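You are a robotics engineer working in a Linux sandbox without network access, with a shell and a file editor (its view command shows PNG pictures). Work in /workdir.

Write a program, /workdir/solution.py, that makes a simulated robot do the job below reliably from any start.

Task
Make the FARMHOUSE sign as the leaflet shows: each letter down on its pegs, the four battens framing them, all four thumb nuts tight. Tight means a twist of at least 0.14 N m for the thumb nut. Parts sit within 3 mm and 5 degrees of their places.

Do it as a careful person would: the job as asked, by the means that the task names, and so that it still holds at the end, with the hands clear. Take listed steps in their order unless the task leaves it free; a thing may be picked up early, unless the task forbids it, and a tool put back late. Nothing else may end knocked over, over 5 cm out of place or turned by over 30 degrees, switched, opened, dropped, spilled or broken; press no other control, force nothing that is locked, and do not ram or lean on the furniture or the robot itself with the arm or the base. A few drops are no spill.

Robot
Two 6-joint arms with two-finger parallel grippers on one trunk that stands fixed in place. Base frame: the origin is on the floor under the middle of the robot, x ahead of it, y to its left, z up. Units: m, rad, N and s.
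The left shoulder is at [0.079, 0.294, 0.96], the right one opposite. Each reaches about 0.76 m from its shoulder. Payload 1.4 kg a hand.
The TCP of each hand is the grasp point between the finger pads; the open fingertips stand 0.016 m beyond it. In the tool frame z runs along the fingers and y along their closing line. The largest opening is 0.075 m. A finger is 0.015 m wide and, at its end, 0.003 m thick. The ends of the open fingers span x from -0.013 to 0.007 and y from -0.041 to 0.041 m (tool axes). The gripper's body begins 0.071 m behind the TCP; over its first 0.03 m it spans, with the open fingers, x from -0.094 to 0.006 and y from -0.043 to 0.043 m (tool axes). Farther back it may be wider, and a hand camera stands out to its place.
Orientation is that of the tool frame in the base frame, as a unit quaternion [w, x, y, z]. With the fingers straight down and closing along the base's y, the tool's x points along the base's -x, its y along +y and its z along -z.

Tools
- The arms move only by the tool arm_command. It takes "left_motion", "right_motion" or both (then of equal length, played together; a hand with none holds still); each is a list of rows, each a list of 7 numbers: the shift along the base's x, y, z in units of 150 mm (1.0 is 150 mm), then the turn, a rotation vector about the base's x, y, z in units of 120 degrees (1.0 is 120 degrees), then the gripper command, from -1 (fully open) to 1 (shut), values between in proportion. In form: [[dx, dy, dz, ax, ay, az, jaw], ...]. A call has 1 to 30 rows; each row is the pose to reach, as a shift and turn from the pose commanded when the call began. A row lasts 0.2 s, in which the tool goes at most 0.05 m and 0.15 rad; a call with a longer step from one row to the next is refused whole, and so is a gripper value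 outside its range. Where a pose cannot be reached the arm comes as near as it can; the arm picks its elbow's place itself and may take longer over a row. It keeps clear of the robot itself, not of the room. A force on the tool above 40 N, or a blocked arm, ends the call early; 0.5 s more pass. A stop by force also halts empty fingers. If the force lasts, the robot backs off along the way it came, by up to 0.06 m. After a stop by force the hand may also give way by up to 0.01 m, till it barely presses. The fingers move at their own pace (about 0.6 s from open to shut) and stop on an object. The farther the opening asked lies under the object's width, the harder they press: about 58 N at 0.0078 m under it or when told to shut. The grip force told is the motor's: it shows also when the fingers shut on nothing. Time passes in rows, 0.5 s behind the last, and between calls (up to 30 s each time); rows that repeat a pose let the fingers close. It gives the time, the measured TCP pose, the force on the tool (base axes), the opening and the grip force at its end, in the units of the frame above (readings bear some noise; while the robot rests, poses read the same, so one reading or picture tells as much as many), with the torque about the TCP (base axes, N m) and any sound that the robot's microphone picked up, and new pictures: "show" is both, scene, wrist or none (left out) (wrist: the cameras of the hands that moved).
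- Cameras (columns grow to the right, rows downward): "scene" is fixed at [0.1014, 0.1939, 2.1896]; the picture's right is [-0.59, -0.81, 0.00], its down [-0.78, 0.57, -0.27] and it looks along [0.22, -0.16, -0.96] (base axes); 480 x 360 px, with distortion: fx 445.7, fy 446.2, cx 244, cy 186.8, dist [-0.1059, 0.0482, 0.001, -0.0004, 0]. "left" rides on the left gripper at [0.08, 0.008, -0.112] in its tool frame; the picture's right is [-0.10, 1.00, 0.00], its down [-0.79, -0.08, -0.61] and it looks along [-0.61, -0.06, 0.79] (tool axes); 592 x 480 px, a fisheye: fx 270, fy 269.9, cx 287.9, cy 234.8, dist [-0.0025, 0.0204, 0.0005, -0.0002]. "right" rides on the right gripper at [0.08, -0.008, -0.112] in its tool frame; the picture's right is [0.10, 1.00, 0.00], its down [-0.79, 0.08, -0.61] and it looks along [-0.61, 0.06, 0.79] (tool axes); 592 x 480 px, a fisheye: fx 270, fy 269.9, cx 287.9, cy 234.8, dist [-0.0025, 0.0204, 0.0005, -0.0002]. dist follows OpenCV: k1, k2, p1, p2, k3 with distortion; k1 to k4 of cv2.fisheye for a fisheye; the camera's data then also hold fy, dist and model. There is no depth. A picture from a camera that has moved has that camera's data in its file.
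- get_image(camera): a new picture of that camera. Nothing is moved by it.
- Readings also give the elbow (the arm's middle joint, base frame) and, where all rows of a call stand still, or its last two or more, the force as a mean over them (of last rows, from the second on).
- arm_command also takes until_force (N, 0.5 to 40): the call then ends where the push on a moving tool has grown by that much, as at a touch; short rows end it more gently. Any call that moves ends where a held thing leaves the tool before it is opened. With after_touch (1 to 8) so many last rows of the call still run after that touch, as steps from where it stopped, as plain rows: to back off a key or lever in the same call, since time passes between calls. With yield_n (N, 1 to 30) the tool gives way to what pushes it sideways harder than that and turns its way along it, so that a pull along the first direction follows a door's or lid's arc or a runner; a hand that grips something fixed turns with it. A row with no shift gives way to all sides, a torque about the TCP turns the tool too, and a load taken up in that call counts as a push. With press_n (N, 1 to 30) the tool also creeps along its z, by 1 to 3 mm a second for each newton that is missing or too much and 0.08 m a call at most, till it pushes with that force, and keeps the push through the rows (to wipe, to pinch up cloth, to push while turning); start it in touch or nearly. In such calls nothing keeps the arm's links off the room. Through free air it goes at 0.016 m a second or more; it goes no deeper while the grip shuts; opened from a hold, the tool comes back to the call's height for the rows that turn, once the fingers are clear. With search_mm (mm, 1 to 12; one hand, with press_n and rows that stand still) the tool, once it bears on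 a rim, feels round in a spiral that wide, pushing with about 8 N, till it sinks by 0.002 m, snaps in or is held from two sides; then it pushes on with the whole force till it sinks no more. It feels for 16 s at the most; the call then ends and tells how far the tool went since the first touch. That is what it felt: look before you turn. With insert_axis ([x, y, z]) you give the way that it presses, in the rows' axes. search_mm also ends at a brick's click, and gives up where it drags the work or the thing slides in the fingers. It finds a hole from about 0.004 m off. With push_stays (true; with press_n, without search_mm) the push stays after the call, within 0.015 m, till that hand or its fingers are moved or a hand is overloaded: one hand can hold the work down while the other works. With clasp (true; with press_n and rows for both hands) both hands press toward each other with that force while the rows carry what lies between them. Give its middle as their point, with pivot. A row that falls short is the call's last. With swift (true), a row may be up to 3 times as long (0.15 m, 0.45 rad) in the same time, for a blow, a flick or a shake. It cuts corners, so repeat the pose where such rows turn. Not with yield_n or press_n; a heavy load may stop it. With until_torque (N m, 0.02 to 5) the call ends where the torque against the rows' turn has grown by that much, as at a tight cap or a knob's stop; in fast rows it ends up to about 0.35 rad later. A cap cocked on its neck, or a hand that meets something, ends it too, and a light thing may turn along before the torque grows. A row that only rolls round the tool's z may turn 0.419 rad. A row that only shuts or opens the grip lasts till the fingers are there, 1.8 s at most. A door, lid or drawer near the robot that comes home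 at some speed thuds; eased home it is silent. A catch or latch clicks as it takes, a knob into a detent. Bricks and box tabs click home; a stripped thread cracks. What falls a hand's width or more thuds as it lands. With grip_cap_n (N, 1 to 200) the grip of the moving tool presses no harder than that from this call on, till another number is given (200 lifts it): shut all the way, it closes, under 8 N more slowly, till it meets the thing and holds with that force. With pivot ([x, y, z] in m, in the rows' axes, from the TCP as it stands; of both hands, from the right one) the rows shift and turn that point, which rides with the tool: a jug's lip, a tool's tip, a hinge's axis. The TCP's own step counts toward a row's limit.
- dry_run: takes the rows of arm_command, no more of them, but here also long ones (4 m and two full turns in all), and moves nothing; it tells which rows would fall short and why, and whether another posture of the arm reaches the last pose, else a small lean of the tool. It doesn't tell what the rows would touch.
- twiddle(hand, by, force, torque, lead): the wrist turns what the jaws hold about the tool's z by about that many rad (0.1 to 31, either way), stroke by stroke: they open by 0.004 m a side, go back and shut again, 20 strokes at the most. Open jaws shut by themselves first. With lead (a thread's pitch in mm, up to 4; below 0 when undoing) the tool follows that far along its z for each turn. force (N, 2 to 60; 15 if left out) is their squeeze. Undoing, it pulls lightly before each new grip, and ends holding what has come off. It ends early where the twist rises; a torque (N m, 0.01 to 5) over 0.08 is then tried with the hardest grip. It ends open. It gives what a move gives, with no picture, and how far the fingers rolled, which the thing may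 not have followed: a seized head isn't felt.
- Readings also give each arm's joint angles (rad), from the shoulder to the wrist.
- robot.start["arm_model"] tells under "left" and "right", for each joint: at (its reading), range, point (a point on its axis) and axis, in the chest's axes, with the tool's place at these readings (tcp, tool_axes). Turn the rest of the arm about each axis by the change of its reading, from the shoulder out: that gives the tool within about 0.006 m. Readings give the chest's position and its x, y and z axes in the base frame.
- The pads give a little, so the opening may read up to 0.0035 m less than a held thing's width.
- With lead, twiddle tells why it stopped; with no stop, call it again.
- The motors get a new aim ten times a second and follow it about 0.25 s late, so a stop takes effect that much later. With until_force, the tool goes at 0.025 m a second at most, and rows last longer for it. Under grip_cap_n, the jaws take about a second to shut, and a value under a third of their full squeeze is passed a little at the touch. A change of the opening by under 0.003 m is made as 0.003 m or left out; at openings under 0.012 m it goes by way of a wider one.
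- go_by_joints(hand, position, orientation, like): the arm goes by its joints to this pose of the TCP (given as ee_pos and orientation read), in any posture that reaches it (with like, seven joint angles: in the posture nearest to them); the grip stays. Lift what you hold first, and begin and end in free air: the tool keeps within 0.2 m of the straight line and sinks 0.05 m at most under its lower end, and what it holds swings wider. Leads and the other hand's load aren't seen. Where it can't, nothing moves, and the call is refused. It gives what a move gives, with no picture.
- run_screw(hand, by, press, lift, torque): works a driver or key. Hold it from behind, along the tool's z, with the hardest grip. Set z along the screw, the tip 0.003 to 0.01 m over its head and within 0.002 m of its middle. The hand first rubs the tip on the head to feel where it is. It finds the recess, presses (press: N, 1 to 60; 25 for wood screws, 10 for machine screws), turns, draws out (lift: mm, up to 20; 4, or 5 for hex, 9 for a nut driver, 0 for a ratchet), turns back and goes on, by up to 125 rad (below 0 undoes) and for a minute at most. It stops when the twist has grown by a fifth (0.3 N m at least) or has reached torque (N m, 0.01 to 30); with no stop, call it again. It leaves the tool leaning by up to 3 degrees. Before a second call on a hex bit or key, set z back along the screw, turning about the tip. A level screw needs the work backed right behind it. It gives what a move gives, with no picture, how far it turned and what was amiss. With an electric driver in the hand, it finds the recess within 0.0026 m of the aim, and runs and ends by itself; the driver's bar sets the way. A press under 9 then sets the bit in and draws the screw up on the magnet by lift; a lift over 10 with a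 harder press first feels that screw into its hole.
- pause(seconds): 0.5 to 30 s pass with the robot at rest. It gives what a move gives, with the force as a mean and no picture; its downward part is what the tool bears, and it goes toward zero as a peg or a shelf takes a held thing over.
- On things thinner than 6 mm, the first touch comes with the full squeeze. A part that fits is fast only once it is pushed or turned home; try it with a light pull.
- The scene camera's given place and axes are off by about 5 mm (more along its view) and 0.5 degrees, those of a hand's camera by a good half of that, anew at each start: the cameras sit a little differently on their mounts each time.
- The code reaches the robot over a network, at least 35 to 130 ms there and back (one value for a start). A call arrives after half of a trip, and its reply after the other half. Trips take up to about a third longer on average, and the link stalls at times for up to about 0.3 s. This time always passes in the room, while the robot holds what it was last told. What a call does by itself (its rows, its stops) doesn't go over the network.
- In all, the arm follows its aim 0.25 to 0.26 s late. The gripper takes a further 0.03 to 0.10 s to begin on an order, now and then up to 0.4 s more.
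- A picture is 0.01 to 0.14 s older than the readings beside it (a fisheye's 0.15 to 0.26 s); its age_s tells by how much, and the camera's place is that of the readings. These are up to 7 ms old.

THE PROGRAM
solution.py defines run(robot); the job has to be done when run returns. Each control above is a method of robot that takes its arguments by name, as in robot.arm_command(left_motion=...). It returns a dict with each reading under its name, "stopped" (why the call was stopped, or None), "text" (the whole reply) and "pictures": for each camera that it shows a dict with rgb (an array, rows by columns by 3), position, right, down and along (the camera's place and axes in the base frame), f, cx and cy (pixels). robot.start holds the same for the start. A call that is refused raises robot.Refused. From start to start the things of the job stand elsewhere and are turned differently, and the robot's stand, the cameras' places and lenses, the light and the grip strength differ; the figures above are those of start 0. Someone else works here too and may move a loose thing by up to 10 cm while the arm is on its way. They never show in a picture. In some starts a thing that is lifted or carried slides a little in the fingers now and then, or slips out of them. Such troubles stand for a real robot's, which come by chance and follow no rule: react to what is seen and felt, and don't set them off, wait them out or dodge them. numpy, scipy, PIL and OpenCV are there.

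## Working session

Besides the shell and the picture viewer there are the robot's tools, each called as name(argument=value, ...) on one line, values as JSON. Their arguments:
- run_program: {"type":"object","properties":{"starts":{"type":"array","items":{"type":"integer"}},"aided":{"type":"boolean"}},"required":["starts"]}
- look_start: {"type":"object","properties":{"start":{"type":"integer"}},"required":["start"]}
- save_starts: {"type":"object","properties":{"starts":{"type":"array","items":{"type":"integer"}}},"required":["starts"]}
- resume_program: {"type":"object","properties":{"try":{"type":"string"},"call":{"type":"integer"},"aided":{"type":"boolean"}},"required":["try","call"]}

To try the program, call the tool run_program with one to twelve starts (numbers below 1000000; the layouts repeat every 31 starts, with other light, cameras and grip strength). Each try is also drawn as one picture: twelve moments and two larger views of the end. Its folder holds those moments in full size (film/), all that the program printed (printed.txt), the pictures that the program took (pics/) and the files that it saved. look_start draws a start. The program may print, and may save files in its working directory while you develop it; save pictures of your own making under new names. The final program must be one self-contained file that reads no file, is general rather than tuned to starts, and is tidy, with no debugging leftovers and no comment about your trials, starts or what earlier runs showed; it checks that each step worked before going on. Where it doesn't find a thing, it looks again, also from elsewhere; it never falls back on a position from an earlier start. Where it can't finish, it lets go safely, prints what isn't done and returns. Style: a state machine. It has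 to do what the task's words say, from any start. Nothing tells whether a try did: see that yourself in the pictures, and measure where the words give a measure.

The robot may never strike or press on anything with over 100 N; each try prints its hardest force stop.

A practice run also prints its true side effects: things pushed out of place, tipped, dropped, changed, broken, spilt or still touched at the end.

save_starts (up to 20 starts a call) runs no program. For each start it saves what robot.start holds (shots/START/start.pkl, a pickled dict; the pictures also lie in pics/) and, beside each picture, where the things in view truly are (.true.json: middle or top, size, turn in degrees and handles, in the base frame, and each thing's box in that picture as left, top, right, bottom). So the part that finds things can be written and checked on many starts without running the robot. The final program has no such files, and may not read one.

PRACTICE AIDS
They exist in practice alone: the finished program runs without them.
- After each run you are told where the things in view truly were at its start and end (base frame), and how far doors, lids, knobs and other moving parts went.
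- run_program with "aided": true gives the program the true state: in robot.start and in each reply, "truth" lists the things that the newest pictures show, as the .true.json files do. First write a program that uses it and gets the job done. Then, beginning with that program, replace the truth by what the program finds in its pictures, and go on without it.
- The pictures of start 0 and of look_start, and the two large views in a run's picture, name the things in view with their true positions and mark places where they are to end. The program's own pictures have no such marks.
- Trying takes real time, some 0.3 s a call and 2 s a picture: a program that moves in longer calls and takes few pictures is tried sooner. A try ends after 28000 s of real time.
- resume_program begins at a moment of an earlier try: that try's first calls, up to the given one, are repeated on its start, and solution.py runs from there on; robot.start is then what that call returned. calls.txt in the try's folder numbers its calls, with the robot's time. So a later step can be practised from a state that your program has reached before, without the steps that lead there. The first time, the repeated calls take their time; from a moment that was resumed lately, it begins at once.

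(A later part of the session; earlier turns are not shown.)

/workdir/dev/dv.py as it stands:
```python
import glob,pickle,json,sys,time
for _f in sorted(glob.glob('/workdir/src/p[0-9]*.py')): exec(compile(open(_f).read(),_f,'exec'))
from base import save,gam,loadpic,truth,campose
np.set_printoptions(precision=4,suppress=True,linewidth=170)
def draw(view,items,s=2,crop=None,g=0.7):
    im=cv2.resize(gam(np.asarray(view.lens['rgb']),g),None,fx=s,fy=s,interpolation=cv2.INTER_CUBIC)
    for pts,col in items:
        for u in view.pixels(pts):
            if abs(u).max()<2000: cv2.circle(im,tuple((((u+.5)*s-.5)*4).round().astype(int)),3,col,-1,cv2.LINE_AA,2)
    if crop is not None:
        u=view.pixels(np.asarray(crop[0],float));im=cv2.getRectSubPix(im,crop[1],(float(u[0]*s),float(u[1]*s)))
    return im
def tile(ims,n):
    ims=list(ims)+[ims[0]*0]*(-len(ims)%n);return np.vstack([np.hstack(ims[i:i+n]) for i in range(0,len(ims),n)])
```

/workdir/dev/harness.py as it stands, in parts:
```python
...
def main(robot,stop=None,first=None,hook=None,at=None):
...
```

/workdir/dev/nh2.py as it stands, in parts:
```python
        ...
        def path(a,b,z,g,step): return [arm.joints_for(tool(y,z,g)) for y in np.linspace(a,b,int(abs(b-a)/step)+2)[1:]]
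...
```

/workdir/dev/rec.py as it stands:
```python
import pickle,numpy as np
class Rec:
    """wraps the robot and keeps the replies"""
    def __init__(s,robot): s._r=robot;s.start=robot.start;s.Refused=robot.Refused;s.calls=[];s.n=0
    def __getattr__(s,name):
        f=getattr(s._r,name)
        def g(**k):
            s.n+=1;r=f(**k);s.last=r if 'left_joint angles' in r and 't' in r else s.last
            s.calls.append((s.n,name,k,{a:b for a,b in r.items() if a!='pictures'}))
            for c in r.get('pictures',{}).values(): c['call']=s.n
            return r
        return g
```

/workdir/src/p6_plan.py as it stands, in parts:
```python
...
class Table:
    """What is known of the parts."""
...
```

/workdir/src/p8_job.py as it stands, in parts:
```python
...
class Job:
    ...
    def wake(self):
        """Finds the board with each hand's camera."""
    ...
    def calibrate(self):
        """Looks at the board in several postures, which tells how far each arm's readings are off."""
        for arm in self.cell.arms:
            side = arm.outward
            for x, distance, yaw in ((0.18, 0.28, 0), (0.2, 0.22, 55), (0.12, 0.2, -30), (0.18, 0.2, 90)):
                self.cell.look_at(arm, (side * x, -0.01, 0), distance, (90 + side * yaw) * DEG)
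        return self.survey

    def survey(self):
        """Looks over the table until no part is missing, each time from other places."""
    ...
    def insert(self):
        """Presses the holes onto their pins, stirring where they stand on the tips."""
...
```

```bash
cd /workdir/dev; cat > nh5.py <<'EOF'
from dv import *
import dv
def hook(job,R):
    job.wake();job.calibrate()
    def op(s): return [p for p in s.parts if p.shape is NUT and p.place is None and p.failures<7]
    Table.open_parts=op
    job.survey()
    dv.LOOSE_TURNS=0.5
    def tighten(s): return None
    Job.tighten=tighten
    job.run(job.choose)
EOF
cat > ../solution.py <<'EOF'
import sys,time
sys.path.insert(0,'/workdir/dev')
import harness,nh5
T0=time.time()
def run(robot):
    harness.main(robot,stop=lambda j,n: n=='choose' and time.time()-T0>2100,hook=nh5.hook)
EOF
python3 -c "
import harness,nh5
print('ok')"; grep -n "rt[0-9]" ../runs/027_start35/trace.txt | sed -n '1,5p;$p'
```

```text
ok
1:wake 0 t0 rt0 
4:calibrate 6 t5 rt15 
13:survey 26 t51 rt125 
25:choose 52 t112 rt265 
26:vet 52 t112 rt265 
655:finish 833 t1614 rt4984 
```

run_program(starts=[2,5,8,9,13,16,21,23,27,14,17,10])

```text
start 2: the program ran to its end; ended at 928 s after 599 calls; force stops 0; side effects: none; picture: runs/028_start2/film.png
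truly, at the start (base frame, m): short batten middle [0.402, 0.307, 0.747], turned 138.0 degrees; tin f letter middle [0.288, 0.349, 0.746], turned -155.0 degrees; tin a letter middle [0.253, 0.142, 0.746], turned 24.0 degrees; long batten middle [0.575, -0.039, 0.747], turned -93.0 degrees; tin r letter middle [0.292, 0.249, 0.746], turned -87.0 degrees; tin h letter middle [0.263, 0.02, 0.746], turned -25.0 degrees; short batten middle [0.336, -0.51, 0.747], turned 46.0 degrees; tin o letter middle [0.266, -0.253, 0.746], turned -69.0 degrees; tin u letter middle [0.292, -0.415, 0.746], turned -93.0 degrees; long batten middle [0.524, -0.073, 0.747], turned -90.0 degrees; tin s letter middle [0.292, -0.166, 0.746], turned -86.0 degrees; tin e letter middle [0.444, -0.449, 0.746], turned 58.0 degrees; tin m letter middle [0.292, -0.083, 0.746], turned -92.0 degrees; thumb nut middle [0.752, 0.183, 0.739], turned -154.0 degrees; thumb nut middle [0.669, -0.432, 0.739], turned 63.0 degrees; thumb nut middle [0.621, 0.293, 0.739], turned -105.0 degrees
truly, at the end (base frame, m): short batten middle [0.402, 0.307, 0.747], turned 138.0 degrees; tin f letter middle [0.288, 0.349, 0.746], turned -155.0 degrees; tin a letter middle [0.253, 0.142, 0.746], turned 24.0 degrees; long batten middle [0.575, -0.039, 0.747], turned -93.0 degrees; tin r letter middle [0.292, 0.249, 0.746], turned -87.0 degrees; tin h letter middle [0.263, 0.02, 0.746], turned -26.0 degrees; short batten middle [0.336, -0.51, 0.747], turned 46.0 degrees; tin o letter middle [0.266, -0.253, 0.746], turned -69.0 degrees; tin u letter middle [0.292, -0.415, 0.746], turned -93.0 degrees; long batten middle [0.524, -0.073, 0.747], turned -90.0 degrees; tin s letter middle [0.292, -0.166, 0.746], turned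 -86.0 degrees; tin e letter middle [0.444, -0.449, 0.746], turned 58.0 degrees; tin m letter middle [0.292, -0.083, 0.746], turned -92.0 degrees; thumb nut middle [0.752, 0.183, 0.739], turned -154.0 degrees; thumb nut middle [0.532, -0.455, 0.747], turned 68.0 degrees; thumb nut middle [0.523, 0.29, 0.749], turned -162.0 degrees

start 5: the program ran to its end; ended at 677 s after 367 calls; force stops 0; side effects: none; picture: runs/028_start5/film.png
truly, at the start (base frame, m): short batten middle [0.572, 0.448, 0.747], turned -89.0 degrees; tin f letter middle [0.352, 0.171, 0.747], turned 71.0 degrees; tin a letter middle [0.418, 0.437, 0.746], turned -55.0 degrees; long batten middle [0.674, 0.007, 0.747], turned -90.0 degrees; tin r letter middle [0.392, 0.349, 0.746], turned -87.0 degrees; tin h letter middle [0.392, 0.1, 0.746], turned -85.0 degrees; short batten middle [0.38, -0.399, 0.747], turned -154.0 degrees; tin o letter middle [0.387, -0.319, 0.746], turned -100.0 degrees; tin u letter middle [0.526, -0.421, 0.744], turned 108.0 degrees; long batten middle [0.624, 0.027, 0.747], turned -90.0 degrees; tin s letter middle [0.392, -0.066, 0.746], turned -86.0 degrees; tin e letter middle [0.392, -0.232, 0.746], turned -88.0 degrees; tin m letter middle [0.392, 0.017, 0.746], turned -92.0 degrees; thumb nut middle [0.744, 0.373, 0.739], turned -71.0 degrees; thumb nut middle [0.775, -0.31, 0.739], turned 63.0 degrees; thumb nut middle [0.51, 0.425, 0.747], turned -91.0 degrees
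truly, at the end (base frame, m): short batten middle [0.572, 0.449, 0.747], turned -89.0 degrees; tin f letter middle [0.352, 0.171, 0.747], turned 71.0 degrees; tin a letter middle [0.418, 0.437, 0.746], turned -55.0 degrees; long batten middle [0.674, 0.007, 0.747], turned -90.0 degrees; tin r letter middle [0.392, 0.349, 0.746], turned -87.0 degrees; tin h letter middle [0.392, 0.1, 0.746], turned -85.0 degrees; short batten middle [0.38, -0.399, 0.747], turned -154.0 degrees; tin o letter middle [0.387, -0.319, 0.746], turned -100.0 degrees; tin u letter middle [0.526, -0.421, 0.744], turned 108.0 degrees; long batten middle [0.624, 0.027, 0.747], turned -90.0 degrees; tin s letter middle [0.392, -0.066, 0.746], turned -86.0 degrees; tin e letter middle [0.392, -0.232, 0.746], turned -88.0 degrees; tin m letter middle [0.392, 0.017, 0.746], turned -92.0 degrees; thumb nut middle [0.715, 0.365, 0.739], turned -65.0 degrees; thumb nut middle [0.755, -0.317, 0.739], turned 62.0 degrees; thumb nut middle [0.459, 0.307, 0.779], turned -62.0 degrees

start 8: the program ran to its end; ended at 713 s after 429 calls; force stops 0; side effects: none; picture: runs/028_start8/film.png
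truly, at the start (base frame, m): short batten middle [0.65, 0.252, 0.745], turned -106.0 degrees; tin f letter middle [0.304, 0.121, 0.746], turned -18.0 degrees; tin a letter middle [0.302, 0.291, 0.746], turned 50.0 degrees; long batten middle [0.624, -0.143, 0.747], turned -90.0 degrees; tin r letter middle [0.413, 0.268, 0.746], turned 1.0 degrees; tin h letter middle [0.305, -0.218, 0.746], turned 137.0 degrees; short batten middle [0.461, -0.55, 0.747], turned -160.0 degrees; tin o letter middle [0.342, -0.299, 0.746], turned -95.0 degrees; tin u letter middle [0.303, -0.486, 0.746], turned 115.0 degrees; long batten middle [0.574, -0.123, 0.747], turned -90.0 degrees; tin s letter middle [0.297, -0.407, 0.745], turned 16.0 degrees; tin e letter middle [0.623, -0.549, 0.746], turned 171.0 degrees; tin m letter middle [0.342, -0.133, 0.746], turned -92.0 degrees; thumb nut middle [0.705, 0.161, 0.739], turned 75.0 degrees; thumb nut middle [0.749, -0.423, 0.739], turned 80.0 degrees; thumb nut middle [0.492, 0.289, 0.747], turned 4.0 degrees
truly, at the end (base frame, m): short batten middle [0.65, 0.252, 0.745], turned -106.0 degrees; tin f letter middle [0.304, 0.121, 0.746], turned -18.0 degrees; tin a letter middle [0.302, 0.291, 0.746], turned 50.0 degrees; long batten middle [0.624, -0.143, 0.747], turned -90.0 degrees; tin r letter middle [0.413, 0.268, 0.746], turned 1.0 degrees; tin h letter middle [0.305, -0.218, 0.746], turned 137.0 degrees; short batten middle [0.461, -0.55, 0.747], turned -160.0 degrees; tin o letter middle [0.342, -0.299, 0.746], turned -95.0 degrees; long batten middle [0.574, -0.123, 0.747], turned -90.0 degrees; tin s letter middle [0.296, -0.407, 0.745], turned 16.0 degrees; tin e letter middle [0.623, -0.549, 0.746], turned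 171.0 degrees; tin m letter middle [0.342, -0.133, 0.746], turned -92.0 degrees; thumb nut middle [0.408, 0.159, 0.779], turned 65.0 degrees; thumb nut middle [0.73, -0.414, 0.739], turned 81.0 degrees; thumb nut middle [0.522, 0.16, 0.779], turned -34.0 degrees; thumb nut middle [0.411, -0.421, 0.779], turned -141.0 degrees

start 9: the program ran to its end; ended at 1037 s after 685 calls; force stops 0; side effects: none; picture: runs/028_start9/film.png
truly, at the start (base frame, m): short batten middle [0.374, 0.329, 0.747], turned 107.0 degrees; tin f letter middle [0.36, 0.138, 0.746], turned -51.0 degrees; tin a letter middle [0.392, 0.216, 0.746], turned -94.0 degrees; long batten middle [0.674, -0.043, 0.747], turned -90.0 degrees; tin r letter middle [0.522, 0.383, 0.746], turned -135.0 degrees; tin h letter middle [0.392, 0.05, 0.746], turned -85.0 degrees; short batten middle [0.621, -0.477, 0.746], turned 71.0 degrees; tin o letter middle [0.366, -0.197, 0.746], turned 129.0 degrees; tin u letter middle [0.38, -0.273, 0.746], turned -99.0 degrees; long batten middle [0.717, -0.126, 0.739], turned -91.0 degrees; tin s letter middle [0.392, -0.116, 0.746], turned -86.0 degrees; tin e letter middle [0.472, -0.46, 0.746], turned 138.0 degrees; tin m letter middle [0.373, -0.041, 0.746], turned 107.0 degrees; thumb nut middle [0.779, 0.274, 0.739], turned -52.0 degrees; thumb nut middle [0.614, -0.341, 0.747], turned 2.0 degrees; thumb nut middle [0.467, 0.319, 0.747], turned 166.0 degrees
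truly, at the end (base frame, m): short batten middle [0.374, 0.329, 0.747], turned 107.0 degrees; tin f letter middle [0.36, 0.138, 0.746], turned -51.0 degrees; tin a letter middle [0.392, 0.216, 0.746], turned -94.0 degrees; long batten middle [0.674, -0.043, 0.747], turned -90.0 degrees; tin r letter middle [0.522, 0.383, 0.746], turned -135.0 degrees; tin h letter middle [0.392, 0.05, 0.746], turned -85.0 degrees; short batten middle [0.621, -0.477, 0.746], turned 70.0 degrees; tin o letter middle [0.366, -0.197, 0.746], turned 129.0 degrees; tin u letter middle [0.38, -0.273, 0.746], turned -99.0 degrees; long batten middle [0.717, -0.126, 0.739], turned -91.0 degrees; tin s letter middle [0.392, -0.116, 0.746], turned -86.0 degrees; tin e letter middle [0.472, -0.46, 0.746], turned 138.0 degrees; tin m letter middle [0.373, -0.041, 0.746], turned 107.0 degrees; thumb nut middle [0.779, 0.274, 0.739], turned -52.0 degrees; thumb nut middle [0.459, -0.323, 0.779], turned 77.0 degrees; thumb nut middle [0.435, 0.375, 0.747], turned -180.0 degrees

start 13: the program ran to its end; ended at 269 s after 168 calls; force stops 0; side effects: none; picture: runs/028_start13/film.png
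truly, at the start (base frame, m): short batten middle [0.472, 0.229, 0.747], turned 20.0 degrees; tin f letter middle [0.324, -0.018, 0.746], turned -73.0 degrees; tin a letter middle [0.296, 0.066, 0.745], turned 1.0 degrees; long batten middle [0.624, -0.193, 0.747], turned -90.0 degrees; tin r letter middle [0.346, 0.201, 0.746], turned 76.0 degrees; tin h letter middle [0.342, -0.1, 0.746], turned -85.0 degrees; short batten middle [0.509, -0.589, 0.747], turned 124.0 degrees; tin o letter middle [0.33, -0.357, 0.746], turned 77.0 degrees; tin u letter middle [0.393, -0.599, 0.746], turned -51.0 degrees; long batten middle [0.67, -0.149, 0.739], turned -91.0 degrees; tin s letter middle [0.31, -0.272, 0.746], turned -20.0 degrees; tin e letter middle [0.328, -0.43, 0.746], turned 94.0 degrees; tin m letter middle [0.342, -0.183, 0.746], turned -92.0 degrees; thumb nut middle [0.568, 0.169, 0.747], turned -90.0 degrees; thumb nut middle [0.748, -0.477, 0.739], turned -107.0 degrees; thumb nut middle [0.451, 0.16, 0.747], turned -116.0 degrees
truly, at the end (base frame, m): short batten middle [0.472, 0.229, 0.747], turned 20.0 degrees; tin f letter middle [0.324, -0.018, 0.746], turned -73.0 degrees; tin a letter middle [0.296, 0.066, 0.745], turned 1.0 degrees; long batten middle [0.624, -0.193, 0.747], turned -90.0 degrees; tin r letter middle [0.346, 0.201, 0.746], turned 76.0 degrees; tin h letter middle [0.342, -0.1, 0.746], turned -85.0 degrees; short batten middle [0.509, -0.589, 0.747], turned 124.0 degrees; tin o letter middle [0.33, -0.357, 0.746], turned 77.0 degrees; tin u letter middle [0.393, -0.599, 0.746], turned -51.0 degrees; long batten middle [0.67, -0.149, 0.739], turned -91.0 degrees; tin s letter middle [0.31, -0.272, 0.746], turned -20.0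 degrees; tin e letter middle [0.328, -0.43, 0.746], turned 94.0 degrees; tin m letter middle [0.342, -0.183, 0.746], turned -92.0 degrees; thumb nut middle [0.532, 0.105, 0.78], turned 13.0 degrees; thumb nut middle [0.748, -0.477, 0.739], turned -107.0 degrees; thumb nut middle [0.418, 0.106, 0.779], turned 163.0 degrees

start 16: the program ran to its end; ended at 524 s after 292 calls; force stops 0; side effects: none; picture: runs/028_start16/film.png
truly, at the start (base frame, m): short batten middle [0.439, 0.363, 0.745], turned 100.0 degrees; tin f letter middle [0.351, 0.067, 0.746], turned 92.0 degrees; tin a letter middle [0.334, 0.2, 0.746], turned -92.0 degrees; long batten middle [0.624, -0.093, 0.747], turned -90.0 degrees; tin r letter middle [0.298, 0.27, 0.746], turned 178.0 degrees; tin h letter middle [0.342, 0.0, 0.746], turned -85.0 degrees; short batten middle [0.467, -0.431, 0.747], turned 0.0 degrees; tin o letter middle [0.33, -0.245, 0.746], turned -38.0 degrees; tin u letter middle [0.334, -0.338, 0.746], turned -149.0 degrees; long batten middle [0.574, -0.073, 0.747], turned -90.0 degrees; tin s letter middle [0.342, -0.166, 0.746], turned -86.0 degrees; tin e letter middle [0.405, -0.518, 0.745], turned 141.0 degrees; tin m letter middle [0.327, -0.084, 0.746], turned 174.0 degrees; thumb nut middle [0.749, 0.208, 0.739], turned -65.0 degrees; thumb nut middle [0.611, -0.443, 0.747], turned -156.0 degrees; thumb nut middle [0.386, 0.305, 0.747], turned 17.0 degrees
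truly, at the end (base frame, m): short batten middle [0.439, 0.363, 0.745], turned 100.0 degrees; tin f letter middle [0.351, 0.067, 0.746], turned 92.0 degrees; tin a letter middle [0.334, 0.2, 0.746], turned -91.0 degrees; long batten middle [0.622, -0.093, 0.747], turned -90.0 degrees; tin r letter middle [0.298, 0.27, 0.746], turned 178.0 degrees; tin h letter middle [0.342, 0.0, 0.746], turned -85.0 degrees; short batten middle [0.467, -0.431, 0.747], turned 0.0 degrees; tin o letter middle [0.33, -0.245, 0.746], turned -38.0 degrees; tin u letter middle [0.334, -0.338, 0.746], turned -149.0 degrees; long batten middle [0.574, -0.073, 0.747], turned -90.0 degrees; tin s letter middle [0.342, -0.166, 0.746], turned -86.0 degrees; tin e letter middle [0.405, -0.518, 0.745], turned 141.0 degrees; tin m letter middle [0.327, -0.084, 0.746], turned 174.0 degrees; thumb nut middle [0.731, 0.212, 0.739], turned -68.0 degrees; thumb nut middle [0.405, -0.372, 0.779], turned 126.0 degrees; thumb nut middle [0.411, 0.208, 0.779], turned 116.0 degrees

start 21: the program ran to its end; ended at 795 s after 505 calls; force stops 0; side effects: none; picture: runs/028_start21/film.png
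truly, at the start (base frame, m): short batten middle [0.417, 0.315, 0.747], turned 0.0 degrees; tin f letter middle [0.292, 0.08, 0.746], turned 26.0 degrees; tin a letter middle [0.444, 0.378, 0.746], turned 55.0 degrees; long batten middle [0.574, -0.043, 0.747], turned -90.0 degrees; tin r letter middle [0.252, 0.308, 0.746], turned -20.0 degrees; tin h letter middle [0.282, 0.222, 0.746], turned -131.0 degrees; short batten middle [0.349, -0.469, 0.746], turned -52.0 degrees; tin o letter middle [0.271, -0.24, 0.746], turned 35.0 degrees; tin u letter middle [0.286, -0.325, 0.746], turned 92.0 degrees; long batten middle [0.524, -0.023, 0.747], turned -90.0 degrees; tin s letter middle [0.292, -0.116, 0.746], turned -86.0 degrees; tin e letter middle [0.458, -0.43, 0.746], turned -151.0 degrees; tin m letter middle [0.292, -0.033, 0.746], turned -92.0 degrees; thumb nut middle [0.584, 0.318, 0.747], turned -145.0 degrees; thumb nut middle [0.742, -0.291, 0.739], turned -143.0 degrees; thumb nut middle [0.582, 0.39, 0.747], turned 54.0 degrees
truly, at the end (base frame, m): short batten middle [0.417, 0.315, 0.747], turned 0.0 degrees; tin f letter middle [0.292, 0.08, 0.746], turned 26.0 degrees; tin a letter middle [0.444, 0.378, 0.746], turned 55.0 degrees; long batten middle [0.574, -0.043, 0.747], turned -90.0 degrees; tin r letter middle [0.252, 0.308, 0.746], turned -20.0 degrees; tin h letter middle [0.282, 0.222, 0.746], turned -131.0 degrees; short batten middle [0.349, -0.47, 0.746], turned -52.0 degrees; tin o letter middle [0.271, -0.24, 0.746], turned 34.0 degrees; tin u letter middle [0.286, -0.325, 0.746], turned 92.0 degrees; long batten middle [0.524, -0.023, 0.747], turned -90.0 degrees; tin s letter middle [0.292, -0.116, 0.746], turned -86.0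 degrees; tin e letter middle [0.458, -0.43, 0.746], turned -151.0 degrees; tin m letter middle [0.292, -0.033, 0.746], turned -92.0 degrees; thumb nut middle [0.355, 0.259, 0.779], turned 148.0 degrees; thumb nut middle [0.724, -0.294, 0.739], turned -143.0 degrees; thumb nut middle [0.469, 0.259, 0.779], turned 171.0 degrees

start 23: the program ran to its end; ended at 553 s after 291 calls; force stops 0; side effects: none; picture: runs/028_start23/film.png
truly, at the start (base frame, m): short batten middle [0.517, 0.365, 0.747], turned 0.0 degrees; tin f letter middle [0.335, 0.19, 0.743], turned 179.0 degrees; tin a letter middle [0.409, 0.428, 0.746], turned -72.0 degrees; long batten middle [0.638, 0.086, 0.747], turned 91.0 degrees; tin r letter middle [0.63, 0.447, 0.746], turned -44.0 degrees; tin h letter middle [0.369, 0.276, 0.746], turned -58.0 degrees; short batten middle [0.62, -0.431, 0.745], turned -122.0 degrees; tin o letter middle [0.352, -0.374, 0.746], turned -167.0 degrees; tin u letter middle [0.372, -0.286, 0.746], turned 14.0 degrees; long batten middle [0.619, 0.027, 0.747], turned -89.0 degrees; tin s letter middle [0.36, -0.076, 0.746], turned 112.0 degrees; tin e letter middle [0.442, -0.388, 0.746], turned -78.0 degrees; tin m letter middle [0.392, 0.017, 0.746], turned -92.0 degrees; thumb nut middle [0.786, 0.239, 0.739], turned -52.0 degrees; thumb nut middle [0.732, -0.289, 0.739], turned 105.0 degrees; thumb nut middle [0.524, 0.436, 0.747], turned -166.0 degrees
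truly, at the end (base frame, m): short batten middle [0.517, 0.365, 0.747], turned 0.0 degrees; tin f letter middle [0.335, 0.19, 0.743], turned 179.0 degrees; tin a letter middle [0.409, 0.428, 0.746], turned -72.0 degrees; long batten middle [0.633, 0.087, 0.747], turned 92.0 degrees; tin r letter middle [0.63, 0.447, 0.746], turned -44.0 degrees; tin h letter middle [0.369, 0.276, 0.746], turned -58.0 degrees; short batten middle [0.62, -0.431, 0.745], turned -122.0 degrees; tin o letter middle [0.352, -0.374, 0.746], turned -167.0 degrees; tin u letter middle [0.372, -0.286, 0.746], turned 14.0 degrees; long batten middle [0.614, 0.027, 0.747], turned -88.0 degrees; tin s letter middle [0.36, -0.076, 0.746], turned 112.0 degrees; tin e letter middle [0.442, -0.388, 0.746], turned -78.0 degrees; tin m letter middle [0.392, 0.017, 0.746], turned -92.0 degrees; thumb nut middle [0.767, 0.255, 0.739], turned -48.0 degrees; thumb nut middle [0.574, 0.307, 0.779], turned 89.0 degrees; thumb nut middle [0.46, 0.308, 0.779], turned 144.0 degrees

start 27: the program ran to its end; ended at 960 s after 659 calls; force stops 0; side effects: none; picture: runs/028_start27/film.png
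truly, at the start (base frame, m): short batten middle [0.467, 0.265, 0.747], turned 0.0 degrees; tin f letter middle [0.472, 0.337, 0.746], turned -145.0 degrees; tin a letter middle [0.34, 0.189, 0.746], turned -174.0 degrees; long batten middle [0.624, -0.093, 0.747], turned -90.0 degrees; tin r letter middle [0.318, 0.278, 0.746], turned -132.0 degrees; tin h letter middle [0.342, 0.0, 0.746], turned -85.0 degrees; short batten middle [0.48, -0.492, 0.747], turned 166.0 degrees; tin o letter middle [0.31, -0.319, 0.746], turned -140.0 degrees; tin u letter middle [0.31, -0.408, 0.746], turned -52.0 degrees; long batten middle [0.574, -0.073, 0.747], turned -90.0 degrees; tin s letter middle [0.342, -0.166, 0.746], turned -86.0 degrees; tin e letter middle [0.361, -0.518, 0.745], turned 74.0 degrees; tin m letter middle [0.342, -0.083, 0.746], turned -92.0 degrees; thumb nut middle [0.685, -0.056, 0.739], turned 112.0 degrees; thumb nut middle [0.601, -0.421, 0.747], turned 81.0 degrees; thumb nut middle [0.555, 0.341, 0.747], turned 25.0 degrees
truly, at the end (base frame, m): short batten middle [0.467, 0.265, 0.747], turned 0.0 degrees; tin f letter middle [0.472, 0.337, 0.746], turned -145.0 degrees; tin a letter middle [0.34, 0.189, 0.746], turned -174.0 degrees; long batten middle [0.624, -0.093, 0.747], turned -90.0 degrees; tin r letter middle [0.318, 0.278, 0.746], turned -132.0 degrees; tin h letter middle [0.342, 0.0, 0.746], turned -85.0 degrees; short batten middle [0.484, -0.492, 0.747], turned 166.0 degrees; tin o letter middle [0.31, -0.319, 0.746], turned -140.0 degrees; tin u letter middle [0.31, -0.408, 0.746], turned -52.0 degrees; long batten middle [0.574, -0.073, 0.747], turned -90.0 degrees; tin s letter middle [0.342, -0.166, 0.746], turned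 -86.0 degrees; tin e letter middle [0.361, -0.519, 0.745], turned 75.0 degrees; tin m letter middle [0.342, -0.083, 0.746], turned -92.0 degrees; thumb nut middle [0.522, 0.207, 0.779], turned -80.0 degrees; thumb nut middle [0.407, -0.372, 0.779], turned -27.0 degrees; thumb nut middle [0.408, 0.208, 0.779], turned -63.0 degrees

start 14: the program ran to its end; ended at 880 s after 533 calls; force stops 0; side effects: none; picture: runs/028_start14/film.png
truly, at the start (base frame, m): short batten middle [0.481, 0.377, 0.747], turned -66.0 degrees; tin f letter middle [0.384, 0.388, 0.746], turned 70.0 degrees; tin a letter middle [0.31, 0.309, 0.746], turned -1.0 degrees; long batten middle [0.572, 0.026, 0.747], turned 91.0 degrees; tin r letter middle [0.286, 0.393, 0.746], turned -116.0 degrees; tin h letter middle [0.292, 0.05, 0.746], turned -85.0 degrees; short batten middle [0.35, -0.483, 0.739], turned -172.0 degrees; tin o letter middle [0.243, -0.189, 0.744], turned 172.0 degrees; tin u letter middle [0.299, -0.354, 0.746], turned -120.0 degrees; long batten middle [0.524, -0.023, 0.747], turned -90.0 degrees; tin s letter middle [0.292, -0.116, 0.746], turned -86.0 degrees; tin e letter middle [0.292, -0.282, 0.746], turned -88.0 degrees; tin m letter middle [0.292, -0.033, 0.746], turned -92.0 degrees; thumb nut middle [0.644, 0.332, 0.739], turned 177.0 degrees; thumb nut middle [0.488, -0.392, 0.747], turned -70.0 degrees; thumb nut middle [0.561, 0.432, 0.739], turned -171.0 degrees
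truly, at the end (base frame, m): short batten middle [0.481, 0.377, 0.747], turned -66.0 degrees; tin f letter middle [0.384, 0.388, 0.746], turned 70.0 degrees; tin a letter middle [0.31, 0.309, 0.746], turned -1.0 degrees; long batten middle [0.572, 0.026, 0.747], turned 91.0 degrees; tin r letter middle [0.286, 0.393, 0.746], turned -116.0 degrees; tin h letter middle [0.292, 0.05, 0.746], turned -85.0 degrees; short batten middle [0.35, -0.483, 0.739], turned -172.0 degrees; tin o letter middle [0.243, -0.189, 0.744], turned 171.0 degrees; tin u letter middle [0.299, -0.354, 0.746], turned -120.0 degrees; long batten middle [0.524, -0.023, 0.747], turned -90.0 degrees; tin s letter middle [0.292, -0.116, 0.746], turned -86.0 degrees; tin e letter middle [0.292, -0.282, 0.746], turned -88.0 degrees; tin m letter middle [0.292, -0.033, 0.746], turned -92.0 degrees; thumb nut middle [0.358, 0.257, 0.779], turned 109.0 degrees; thumb nut middle [0.358, -0.323, 0.779], turned 29.0 degrees; thumb nut middle [0.36, 0.339, 0.749], turned -87.0 degrees

start 17: the program ran to its end; ended at 1071 s after 683 calls; force stops 1, the hardest at 40 N; side effects: none; picture: runs/028_start17/film.png
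truly, at the start (base frame, m): short batten middle [0.467, 0.315, 0.747], turned 0.0 degrees; tin f letter middle [0.342, 0.133, 0.746], turned -88.0 degrees; tin a letter middle [0.475, 0.413, 0.742], turned 64.0 degrees; long batten middle [0.624, -0.043, 0.747], turned -90.0 degrees; tin r letter middle [0.333, 0.358, 0.746], turned 101.0 degrees; tin h letter middle [0.342, 0.05, 0.746], turned -85.0 degrees; short batten middle [0.607, -0.441, 0.747], turned 51.0 degrees; tin o letter middle [0.343, -0.102, 0.746], turned 179.0 degrees; tin u letter middle [0.322, -0.351, 0.746], turned -2.0 degrees; long batten middle [0.574, -0.023, 0.747], turned -90.0 degrees; tin s letter middle [0.355, -0.436, 0.746], turned 17.0 degrees; tin e letter middle [0.342, -0.282, 0.746], turned -88.0 degrees; tin m letter middle [0.326, -0.023, 0.746], turned -9.0 degrees; thumb nut middle [0.637, 0.313, 0.747], turned -135.0 degrees; thumb nut middle [0.73, -0.284, 0.739], turned -39.0 degrees; thumb nut middle [0.575, 0.438, 0.741], turned 157.0 degrees
truly, at the end (base frame, m): short batten middle [0.47, 0.312, 0.747], turned 4.0 degrees; tin f letter middle [0.342, 0.133, 0.746], turned -88.0 degrees; tin a letter middle [0.475, 0.414, 0.742], turned 65.0 degrees; long batten middle [0.624, -0.043, 0.747], turned -90.0 degrees; tin r letter middle [0.333, 0.358, 0.746], turned 101.0 degrees; tin h letter middle [0.342, 0.05, 0.746], turned -85.0 degrees; short batten middle [0.607, -0.441, 0.747], turned 51.0 degrees; tin o letter middle [0.343, -0.102, 0.746], turned 179.0 degrees; tin u letter middle [0.322, -0.351, 0.746], turned -2.0 degrees; long batten middle [0.574, -0.023, 0.747], turned -90.0 degrees; tin s letter middle [0.355, -0.436, 0.746], turned 17.0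 degrees; tin e letter middle [0.342, -0.282, 0.746], turned -88.0 degrees; tin m letter middle [0.326, -0.023, 0.746], turned -9.0 degrees; thumb nut middle [0.413, 0.24, 0.779], turned -110.0 degrees; thumb nut middle [0.397, -0.414, 0.747], turned -3.0 degrees; thumb nut middle [0.527, 0.236, 0.779], turned -148.0 degrees

start 10: the program ran to its end; ended at 856 s after 597 calls; force stops 0; side effects: none; picture: runs/028_start10/film.png
truly, at the start (base frame, m): short batten middle [0.532, 0.336, 0.739], turned -24.0 degrees; tin f letter middle [0.248, 0.302, 0.745], turned 44.0 degrees; tin a letter middle [0.24, 0.158, 0.746], turned -47.0 degrees; long batten middle [0.524, -0.143, 0.747], turned -90.0 degrees; tin r letter middle [0.377, 0.249, 0.746], turned -80.0 degrees; tin h letter middle [0.211, 0.018, 0.746], turned -159.0 degrees; short batten middle [0.337, -0.556, 0.747], turned 121.0 degrees; tin o letter middle [0.242, -0.299, 0.746], turned -95.0 degrees; tin u letter middle [0.242, -0.465, 0.746], turned -93.0 degrees; long batten middle [0.474, -0.123, 0.747], turned -90.0 degrees; tin s letter middle [0.242, -0.216, 0.746], turned -86.0 degrees; tin e letter middle [0.242, -0.382, 0.746], turned -88.0 degrees; tin m letter middle [0.242, -0.133, 0.746], turned -92.0 degrees; thumb nut middle [0.512, 0.229, 0.747], turned -154.0 degrees; thumb nut middle [0.598, -0.418, 0.739], turned 127.0 degrees; thumb nut middle [0.315, 0.314, 0.739], turned 144.0 degrees
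truly, at the end (base frame, m): short batten middle [0.532, 0.336, 0.739], turned -24.0 degrees; tin f letter middle [0.248, 0.302, 0.745], turned 44.0 degrees; tin a letter middle [0.24, 0.158, 0.746], turned -47.0 degrees; long batten middle [0.524, -0.143, 0.747], turned -90.0 degrees; tin r letter middle [0.377, 0.249, 0.746], turned -80.0 degrees; tin h letter middle [0.211, 0.018, 0.746], turned -159.0 degrees; short batten middle [0.337, -0.556, 0.747], turned 121.0 degrees; tin o letter middle [0.242, -0.299, 0.746], turned -95.0 degrees; tin u letter middle [0.242, -0.465, 0.746], turned -93.0 degrees; long batten middle [0.474, -0.123, 0.747], turned -90.0 degrees; tin s letter middle [0.242, -0.216, 0.746], turned -86.0 degrees; tin e letter middle [0.242, -0.382, 0.746], turned -88.0 degrees; tin m letter middle [0.242, -0.133, 0.746], turned -92.0 degrees; thumb nut middle [0.307, 0.161, 0.779], turned 121.0 degrees; thumb nut middle [0.417, -0.42, 0.779], turned -102.0 degrees; thumb nut middle [0.309, 0.315, 0.739], turned 147.0 degrees
```

```bash
cd /workdir; for d in runs/028_*; do echo "== $d $(grep -c '^engage' $d/trace.txt) engages, $(grep -c '^start_thread' $d/trace.txt) st, $(grep -c '^run_down' $d/trace.txt) down, $(grep -c '^drag' $d/trace.txt) drags, $(grep -c '^inspect' $d/trace.txt) insp, $(grep -c '^survey' $d/trace.txt) surv"; grep '^!!' $d/trace.txt | sed 's/ [0-9]*$//' | sort | uniq -c; done
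```

```text
== runs/028_start10 40 engages, 5 st, 3 down, 0 drags, 9 insp, 1 surv
      4 !! Trouble the thumb nut does not go onto its pins
== runs/028_start13 4 engages, 2 st, 2 down, 0 drags, 6 insp, 1 surv
      3 !! Trouble the move ended early: out of reach
     97 !! Trouble the way is out of reach
== runs/028_start14 8 engages, 3 st, 3 down, 0 drags, 18 insp, 2 surv
     10 !! Lost the thumb nut does not show where it should be
      1 !! Trouble the fingers missed the thumb nut
== runs/028_start16 3 engages, 3 st, 3 down, 7 drags, 4 insp, 1 surv
== runs/028_start17 23 engages, 13 st, 3 down, 1 drags, 10 insp, 1 surv
      2 !! Trouble the fingers missed the thumb nut
      1 !! Trouble the move ended early: stopped in row 1 (left hand): the force on the tool passed its limit at 40 N (the readings are from after the stop); the commanded pose is now the measured one
      2 !! Trouble the thumb nut does not go onto its pins
== runs/028_start2 16 engages, 4 st, 0 down, 0 drags, 12 insp, 1 surv
      1 !! Lost the thumb nut does not show where it should be
      1 !! Trouble the move ended early: out of reach
      2 !! Trouble the thumb nut does not go onto its pins
      2 !! Trouble the thumb nut lies otherwise than planned
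      1 !! Trouble the thumb nut sits otherwise in the fingers than planned
== runs/028_start21 21 engages, 5 st, 3 down, 5 drags, 9 insp, 1 surv
      1 !! Lost the thumb nut does not show where it should be
      2 !! Trouble the thumb nut does not go onto its pins
== runs/028_start23 4 engages, 4 st, 3 down, 7 drags, 4 insp, 1 surv
== runs/028_start27 25 engages, 4 st, 4 down, 0 drags, 12 insp, 1 surv
      2 !! Trouble the thumb nut does not go onto its pins
== runs/028_start5 4 engages, 2 st, 2 down, 14 drags, 3 insp, 1 surv
      1 !! Trouble the move ended early: out of reach
== runs/028_start8 18 engages, 3 st, 3 down, 7 drags, 5 insp, 1 surv
      1 !! Trouble the thumb nut does not go onto its pins
== runs/028_start9 1 engages, 1 st, 1 down, 0 drags, 21 insp, 1 surv
      1 !! Lost the thumb nut does not show where it should be
```

```bash
cd /workdir; sed -n '/^align/,$p' runs/028_start10/trace.txt | head -150 | cut -c1-150
```

```text
align 75 t144 rt274 
  see 76 l 0.95/407 (0.5,0.4,1.8) o20.4
    fit thumb nut 1.00/18 (-0.1,1.5,21.8) tilt0.3
  see 78 l 0.96/389 (-0.3,-0.0,0.4) o20.4
    fit thumb nut 1.00/18 (-1.0,-0.3,11.7) tilt0.6
  see 80 l 0.96/397 (0.1,0.1,0.3) o20.4
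    fit thumb nut 1.00/18 (0.9,2.3,11.5) tilt0.2
  see 82 l 0.96/395 (0.3,-0.5,0.2) o20.4
    fit thumb nut 1.00/18 (1.0,0.0,11.5) tilt0.4
engage 82 t149 rt294 
    move 83 (-0.8,-0.7,-2.3) F[-0.6, -0.4, 3.7]
  see 84 l 0.96/380 (0.6,-0.5,0.2) o20.4
    fit thumb nut 1.00/18 (0.1,-1.9,7.7) tilt1.0
retry 84 t151 rt305 
align 85 t153 rt311 
  see 86 l 0.95/408 (-0.5,0.1,1.1) o20.4
    fit thumb nut 1.00/18 (0.6,-2.4,23.0) tilt0.1
  see 88 l 0.97/397 (-0.4,0.2,0.4) o20.4
    fit thumb nut 1.00/18 (0.3,4.3,14.0) tilt0.2
  see 90 l 0.96/393 (-0.1,0.3,0.3) o20.4
    fit thumb nut 1.00/18 (0.0,1.4,14.0) tilt0.5
engage 90 t156 rt325 
    move 91 (0.5,0.6,2.1) F[-1.6, 0.9, 7.9]
  see 92 l 0.96/384 (-0.0,0.1,-0.0) o20.4
    fit thumb nut 1.00/18 (-0.4,-0.5,11.8) tilt0.9
retry 92 t158 rt336 
align 93 t160 rt341 
  see 94 l 0.95/402 (0.3,0.6,0.9) o20.4
    fit thumb nut 1.00/18 (-0.8,2.3,18.4) tilt0.2
  see 96 l 0.94/393 (-0.2,0.3,-0.3) o20.4
    fit thumb nut 1.00/18 (-0.0,1.6,13.5) tilt0.2
engage 96 t162 rt350 
    move 97 (0.8,-1.4,-2.3) F[-2.3, -0.1, 5.7]
  see 98 l 0.96/380 (-0.2,0.4,0.2) o20.4
    fit thumb nut 1.00/18 (-0.0,-1.7,8.2) tilt0.9
retry 98 t164 rt361 
align 99 t166 rt366 
  see 100 l 0.96/405 (-0.4,-0.2,0.6) o20.4
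    fit thumb nut 1.00/18 (-0.1,-2.0,21.7) tilt0.3
  see 102 l 0.96/390 (-0.3,0.6,0.1) o20.4
    fit thumb nut 1.00/18 (1.8,1.5,13.0) tilt0.2
engage 102 t168 rt375 
    move 103 (-1.0,1.9,1.8) F[-0.7, 1.8, 9.2]
  see 104 l 0.97/389 (1.3,-0.6,0.1) o20.4
    fit thumb nut 1.00/18 (1.6,0.7,11.8) tilt0.5
retry 104 t170 rt387 
align 105 t172 rt391 
  see 106 l 0.96/406 (-0.2,0.3,0.7) o20.4
    fit thumb nut 1.00/18 (-0.7,1.3,19.1) tilt0.2
  see 108 l 0.95/396 (-0.3,0.4,0.2) o20.4
    fit thumb nut 1.00/18 (-1.2,3.4,14.9) tilt0.3
  see 110 l 0.95/396 (-0.2,0.3,-0.2) o20.4
    fit thumb nut 1.00/18 (0.2,3.1,13.3) tilt0.7
  see 112 l 0.95/397 (0.3,-0.6,-0.1) o20.4
    fit thumb nut 1.00/18 (0.2,2.6,13.1) tilt0.8
engage 112 t176 rt410 
    move 113 (0.1,-1.8,-1.8) F[-0.1, -0.9, 3.8]
  see 114 l 0.95/377 (0.6,-0.7,0.2) o20.4
    fit thumb nut 1.00/18 (-0.2,-1.4,8.4) tilt1.5
retry 114 t178 rt422 
align 115 t180 rt426 
  see 116 l 0.95/400 (-0.1,-0.2,0.2) o20.4
    fit thumb nut 1.00/18 (-0.3,-2.9,20.5) tilt0.2
  see 118 l 0.94/385 (-0.9,0.0,-0.4) o20.4
    fit thumb nut 1.00/18 (0.8,0.1,13.2) tilt0.2
  see 120 l 0.94/389 (-0.3,0.5,-0.3) o20.4
    fit thumb nut 1.00/18 (2.1,2.1,13.3) tilt0.5
engage 120 t183 rt440 
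    move 121 (-0.6,1.2,1.3) F[-1.6, 0.3, 8.5]
  see 122 l 0.96/389 (0.6,-0.2,-0.0) o20.4
    fit thumb nut 1.00/18 (1.6,0.9,11.5) tilt0.2
retry 122 t185 rt451 
align 123 t187 rt456 
  see 124 l 0.95/403 (-0.5,0.5,0.9) o20.4
    fit thumb nut 1.00/18 (-0.9,0.5,18.9) tilt0.1
  see 126 l 0.94/386 (-0.8,0.4,0.0) o20.4
    fit thumb nut 1.00/18 (-0.0,3.0,12.3) tilt0.0
engage 126 t188 rt464 
    move 127 (-0.8,0.3,-0.0) F[-0.6, 0.1, 6.8]
  see 128 l 0.96/385 (-0.0,-0.0,0.0) o20.4
    fit thumb nut 1.00/18 (-0.7,1.7,10.0) tilt0.5
retry 128 t191 rt475 
align 129 t192 rt480 
  see 130 l 0.96/413 (0.2,0.1,0.2) o20.4
    fit thumb nut 1.00/18 (1.0,0.7,19.8) tilt0.2
  see 132 l 0.95/390 (0.4,0.6,0.1) o20.4
    fit thumb nut 1.00/18 (0.7,-0.6,13.2) tilt0.1
  see 134 l 0.95/391 (0.4,0.3,-0.1) o20.4
    fit thumb nut 1.00/18 (0.3,-0.1,12.3) tilt0.1
engage 134 t195 rt493 
    move 135 (0.3,-0.1,-1.0) F[0.5, 0.1, 4.8]
  see 136 l 0.95/381 (-0.3,-0.1,-0.2) o20.4
    fit thumb nut 1.00/18 (-0.6,-1.9,8.9) tilt0.7
retry 136 t197 rt501 
!! Trouble the thumb nut does not go onto its pins 137
PRINT retry: the thumb nut does not go onto its pins
recover 137 t199 rt505 
put_back 137 t199 rt505 
let_go 141 t210 rt523 
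choose 144 t214 rt532 
seek 144 t214 rt532 
  see 146 l 1.00/38 (0.0,0.5,0.2) o30.5
choose 146 t216 rt538 
choose_nut 146 t216 rt538 
inspect 146 t216 rt538 
  see 151 r 0.43/519 (-0.4,-0.1,-3.3) o37.0
    ways a67 (410,-122,-1) c0.74 0.00 -0.37@120 -0.41@320 -0.26@300 -0.18
choose 151 t229 rt551 
choose_nut 151 t229 rt551 
vet 151 t229 rt551 
approach 155 t229 rt553 thumb nut  cost0.0 at(412,-124,-1) yaw0 tilt0 right w21 o37 p10 l-0
  see 159 r 0.81/50 (0.0,1.0,-0.2) o37.0
    fit thumb nut 0.85/51 (-1.3,2.3,0.7) tilt0.2
  see 161 r 0.83/44 (-0.4,1.3,-0.3) o37.0
    fit thumb nut 0.81/46 (0.2,-0.1,0.9) tilt0.3
grip 162 t241 rt568 
carry 165 t246 rt587 
  see 166 r 0.97/59 (-0.8,1.1,-0.2) o20.7
    fit thumb nut 1.00/20 (-0.5,-0.1,0.0) tilt0.3
align 168 t252 rt599 
  see 169 r 0.98/263 (0.2,0.8,-0.2) o20.7
    fit thumb nut 1.00/20 (-0.6,1.0,19.9) tilt0.8
  see 171 r 1.00/226 (1.0,0.8,0.2) o20.7
    fit thumb nut 0.95/19 (0.6,2.0,13.0) tilt0.3
engage 171 t254 rt606 
    move 172 (1.3,0.2,-0.5) F[-0.7, 0.3, 5.1]
  see 173 r 0.99/203 (-0.6,-0.1,-0.0) o20.7
    fit thumb nut 1.00/20 (-0.4,-0.4,9.4) tilt1.1
retry 173 t256 rt614 
align 174 t258 rt617 
  see 175 r 0.98/246 (0.8,-0.8,-0.3) o20.7
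    fit thumb nut 1.00/20 (-0.3,-0.1,18.8) tilt0.2
  see 177 r 0.99/255 (0.4,0.9,0.3) o20.7
    fit thumb nut 1.00/20 (0.2,4.5,14.6) tilt0.4
  see 179 r 1.00/239 (-0.0,-0.7,-0.1) o20.7
    fit thumb nut 0.90/18 (-0.1,1.1,14.0) tilt0.5
  see 181 r 0.98/232 (0.1,0.1,-0.2) o20.7
    fit thumb nut 1.00/20 (1.0,2.0,13.9) tilt0.4
engage 181 t262 rt632 
    move 182 (1.0,-0.1,-1.0) F[-0.2, -1.0, 5.4]
  see 183 r 0.98/197 (-0.3,-0.8,-0.1) o20.7
    fit thumb nut 1.00/20 (0.5,-1.7,9.0) tilt1.5
retry 183 t264 rt639 
align 184 t266 rt644 
  see 185 r 0.98/253 (-0.7,-0.0,-0.5) o20.7
    fit thumb nut 1.00/18 (-0.0,-1.3,20.0) tilt0.0
  see 187 r 0.97/222 (-0.2,1.3,0.4) o20.7
    fit thumb nut 0.89/16 (1.2,1.8,14.4) tilt0.1
engage 187 t268 rt651 
    move 188 (0.7,2.7,1.2) F[-2.4, 1.5, 8.3]
```

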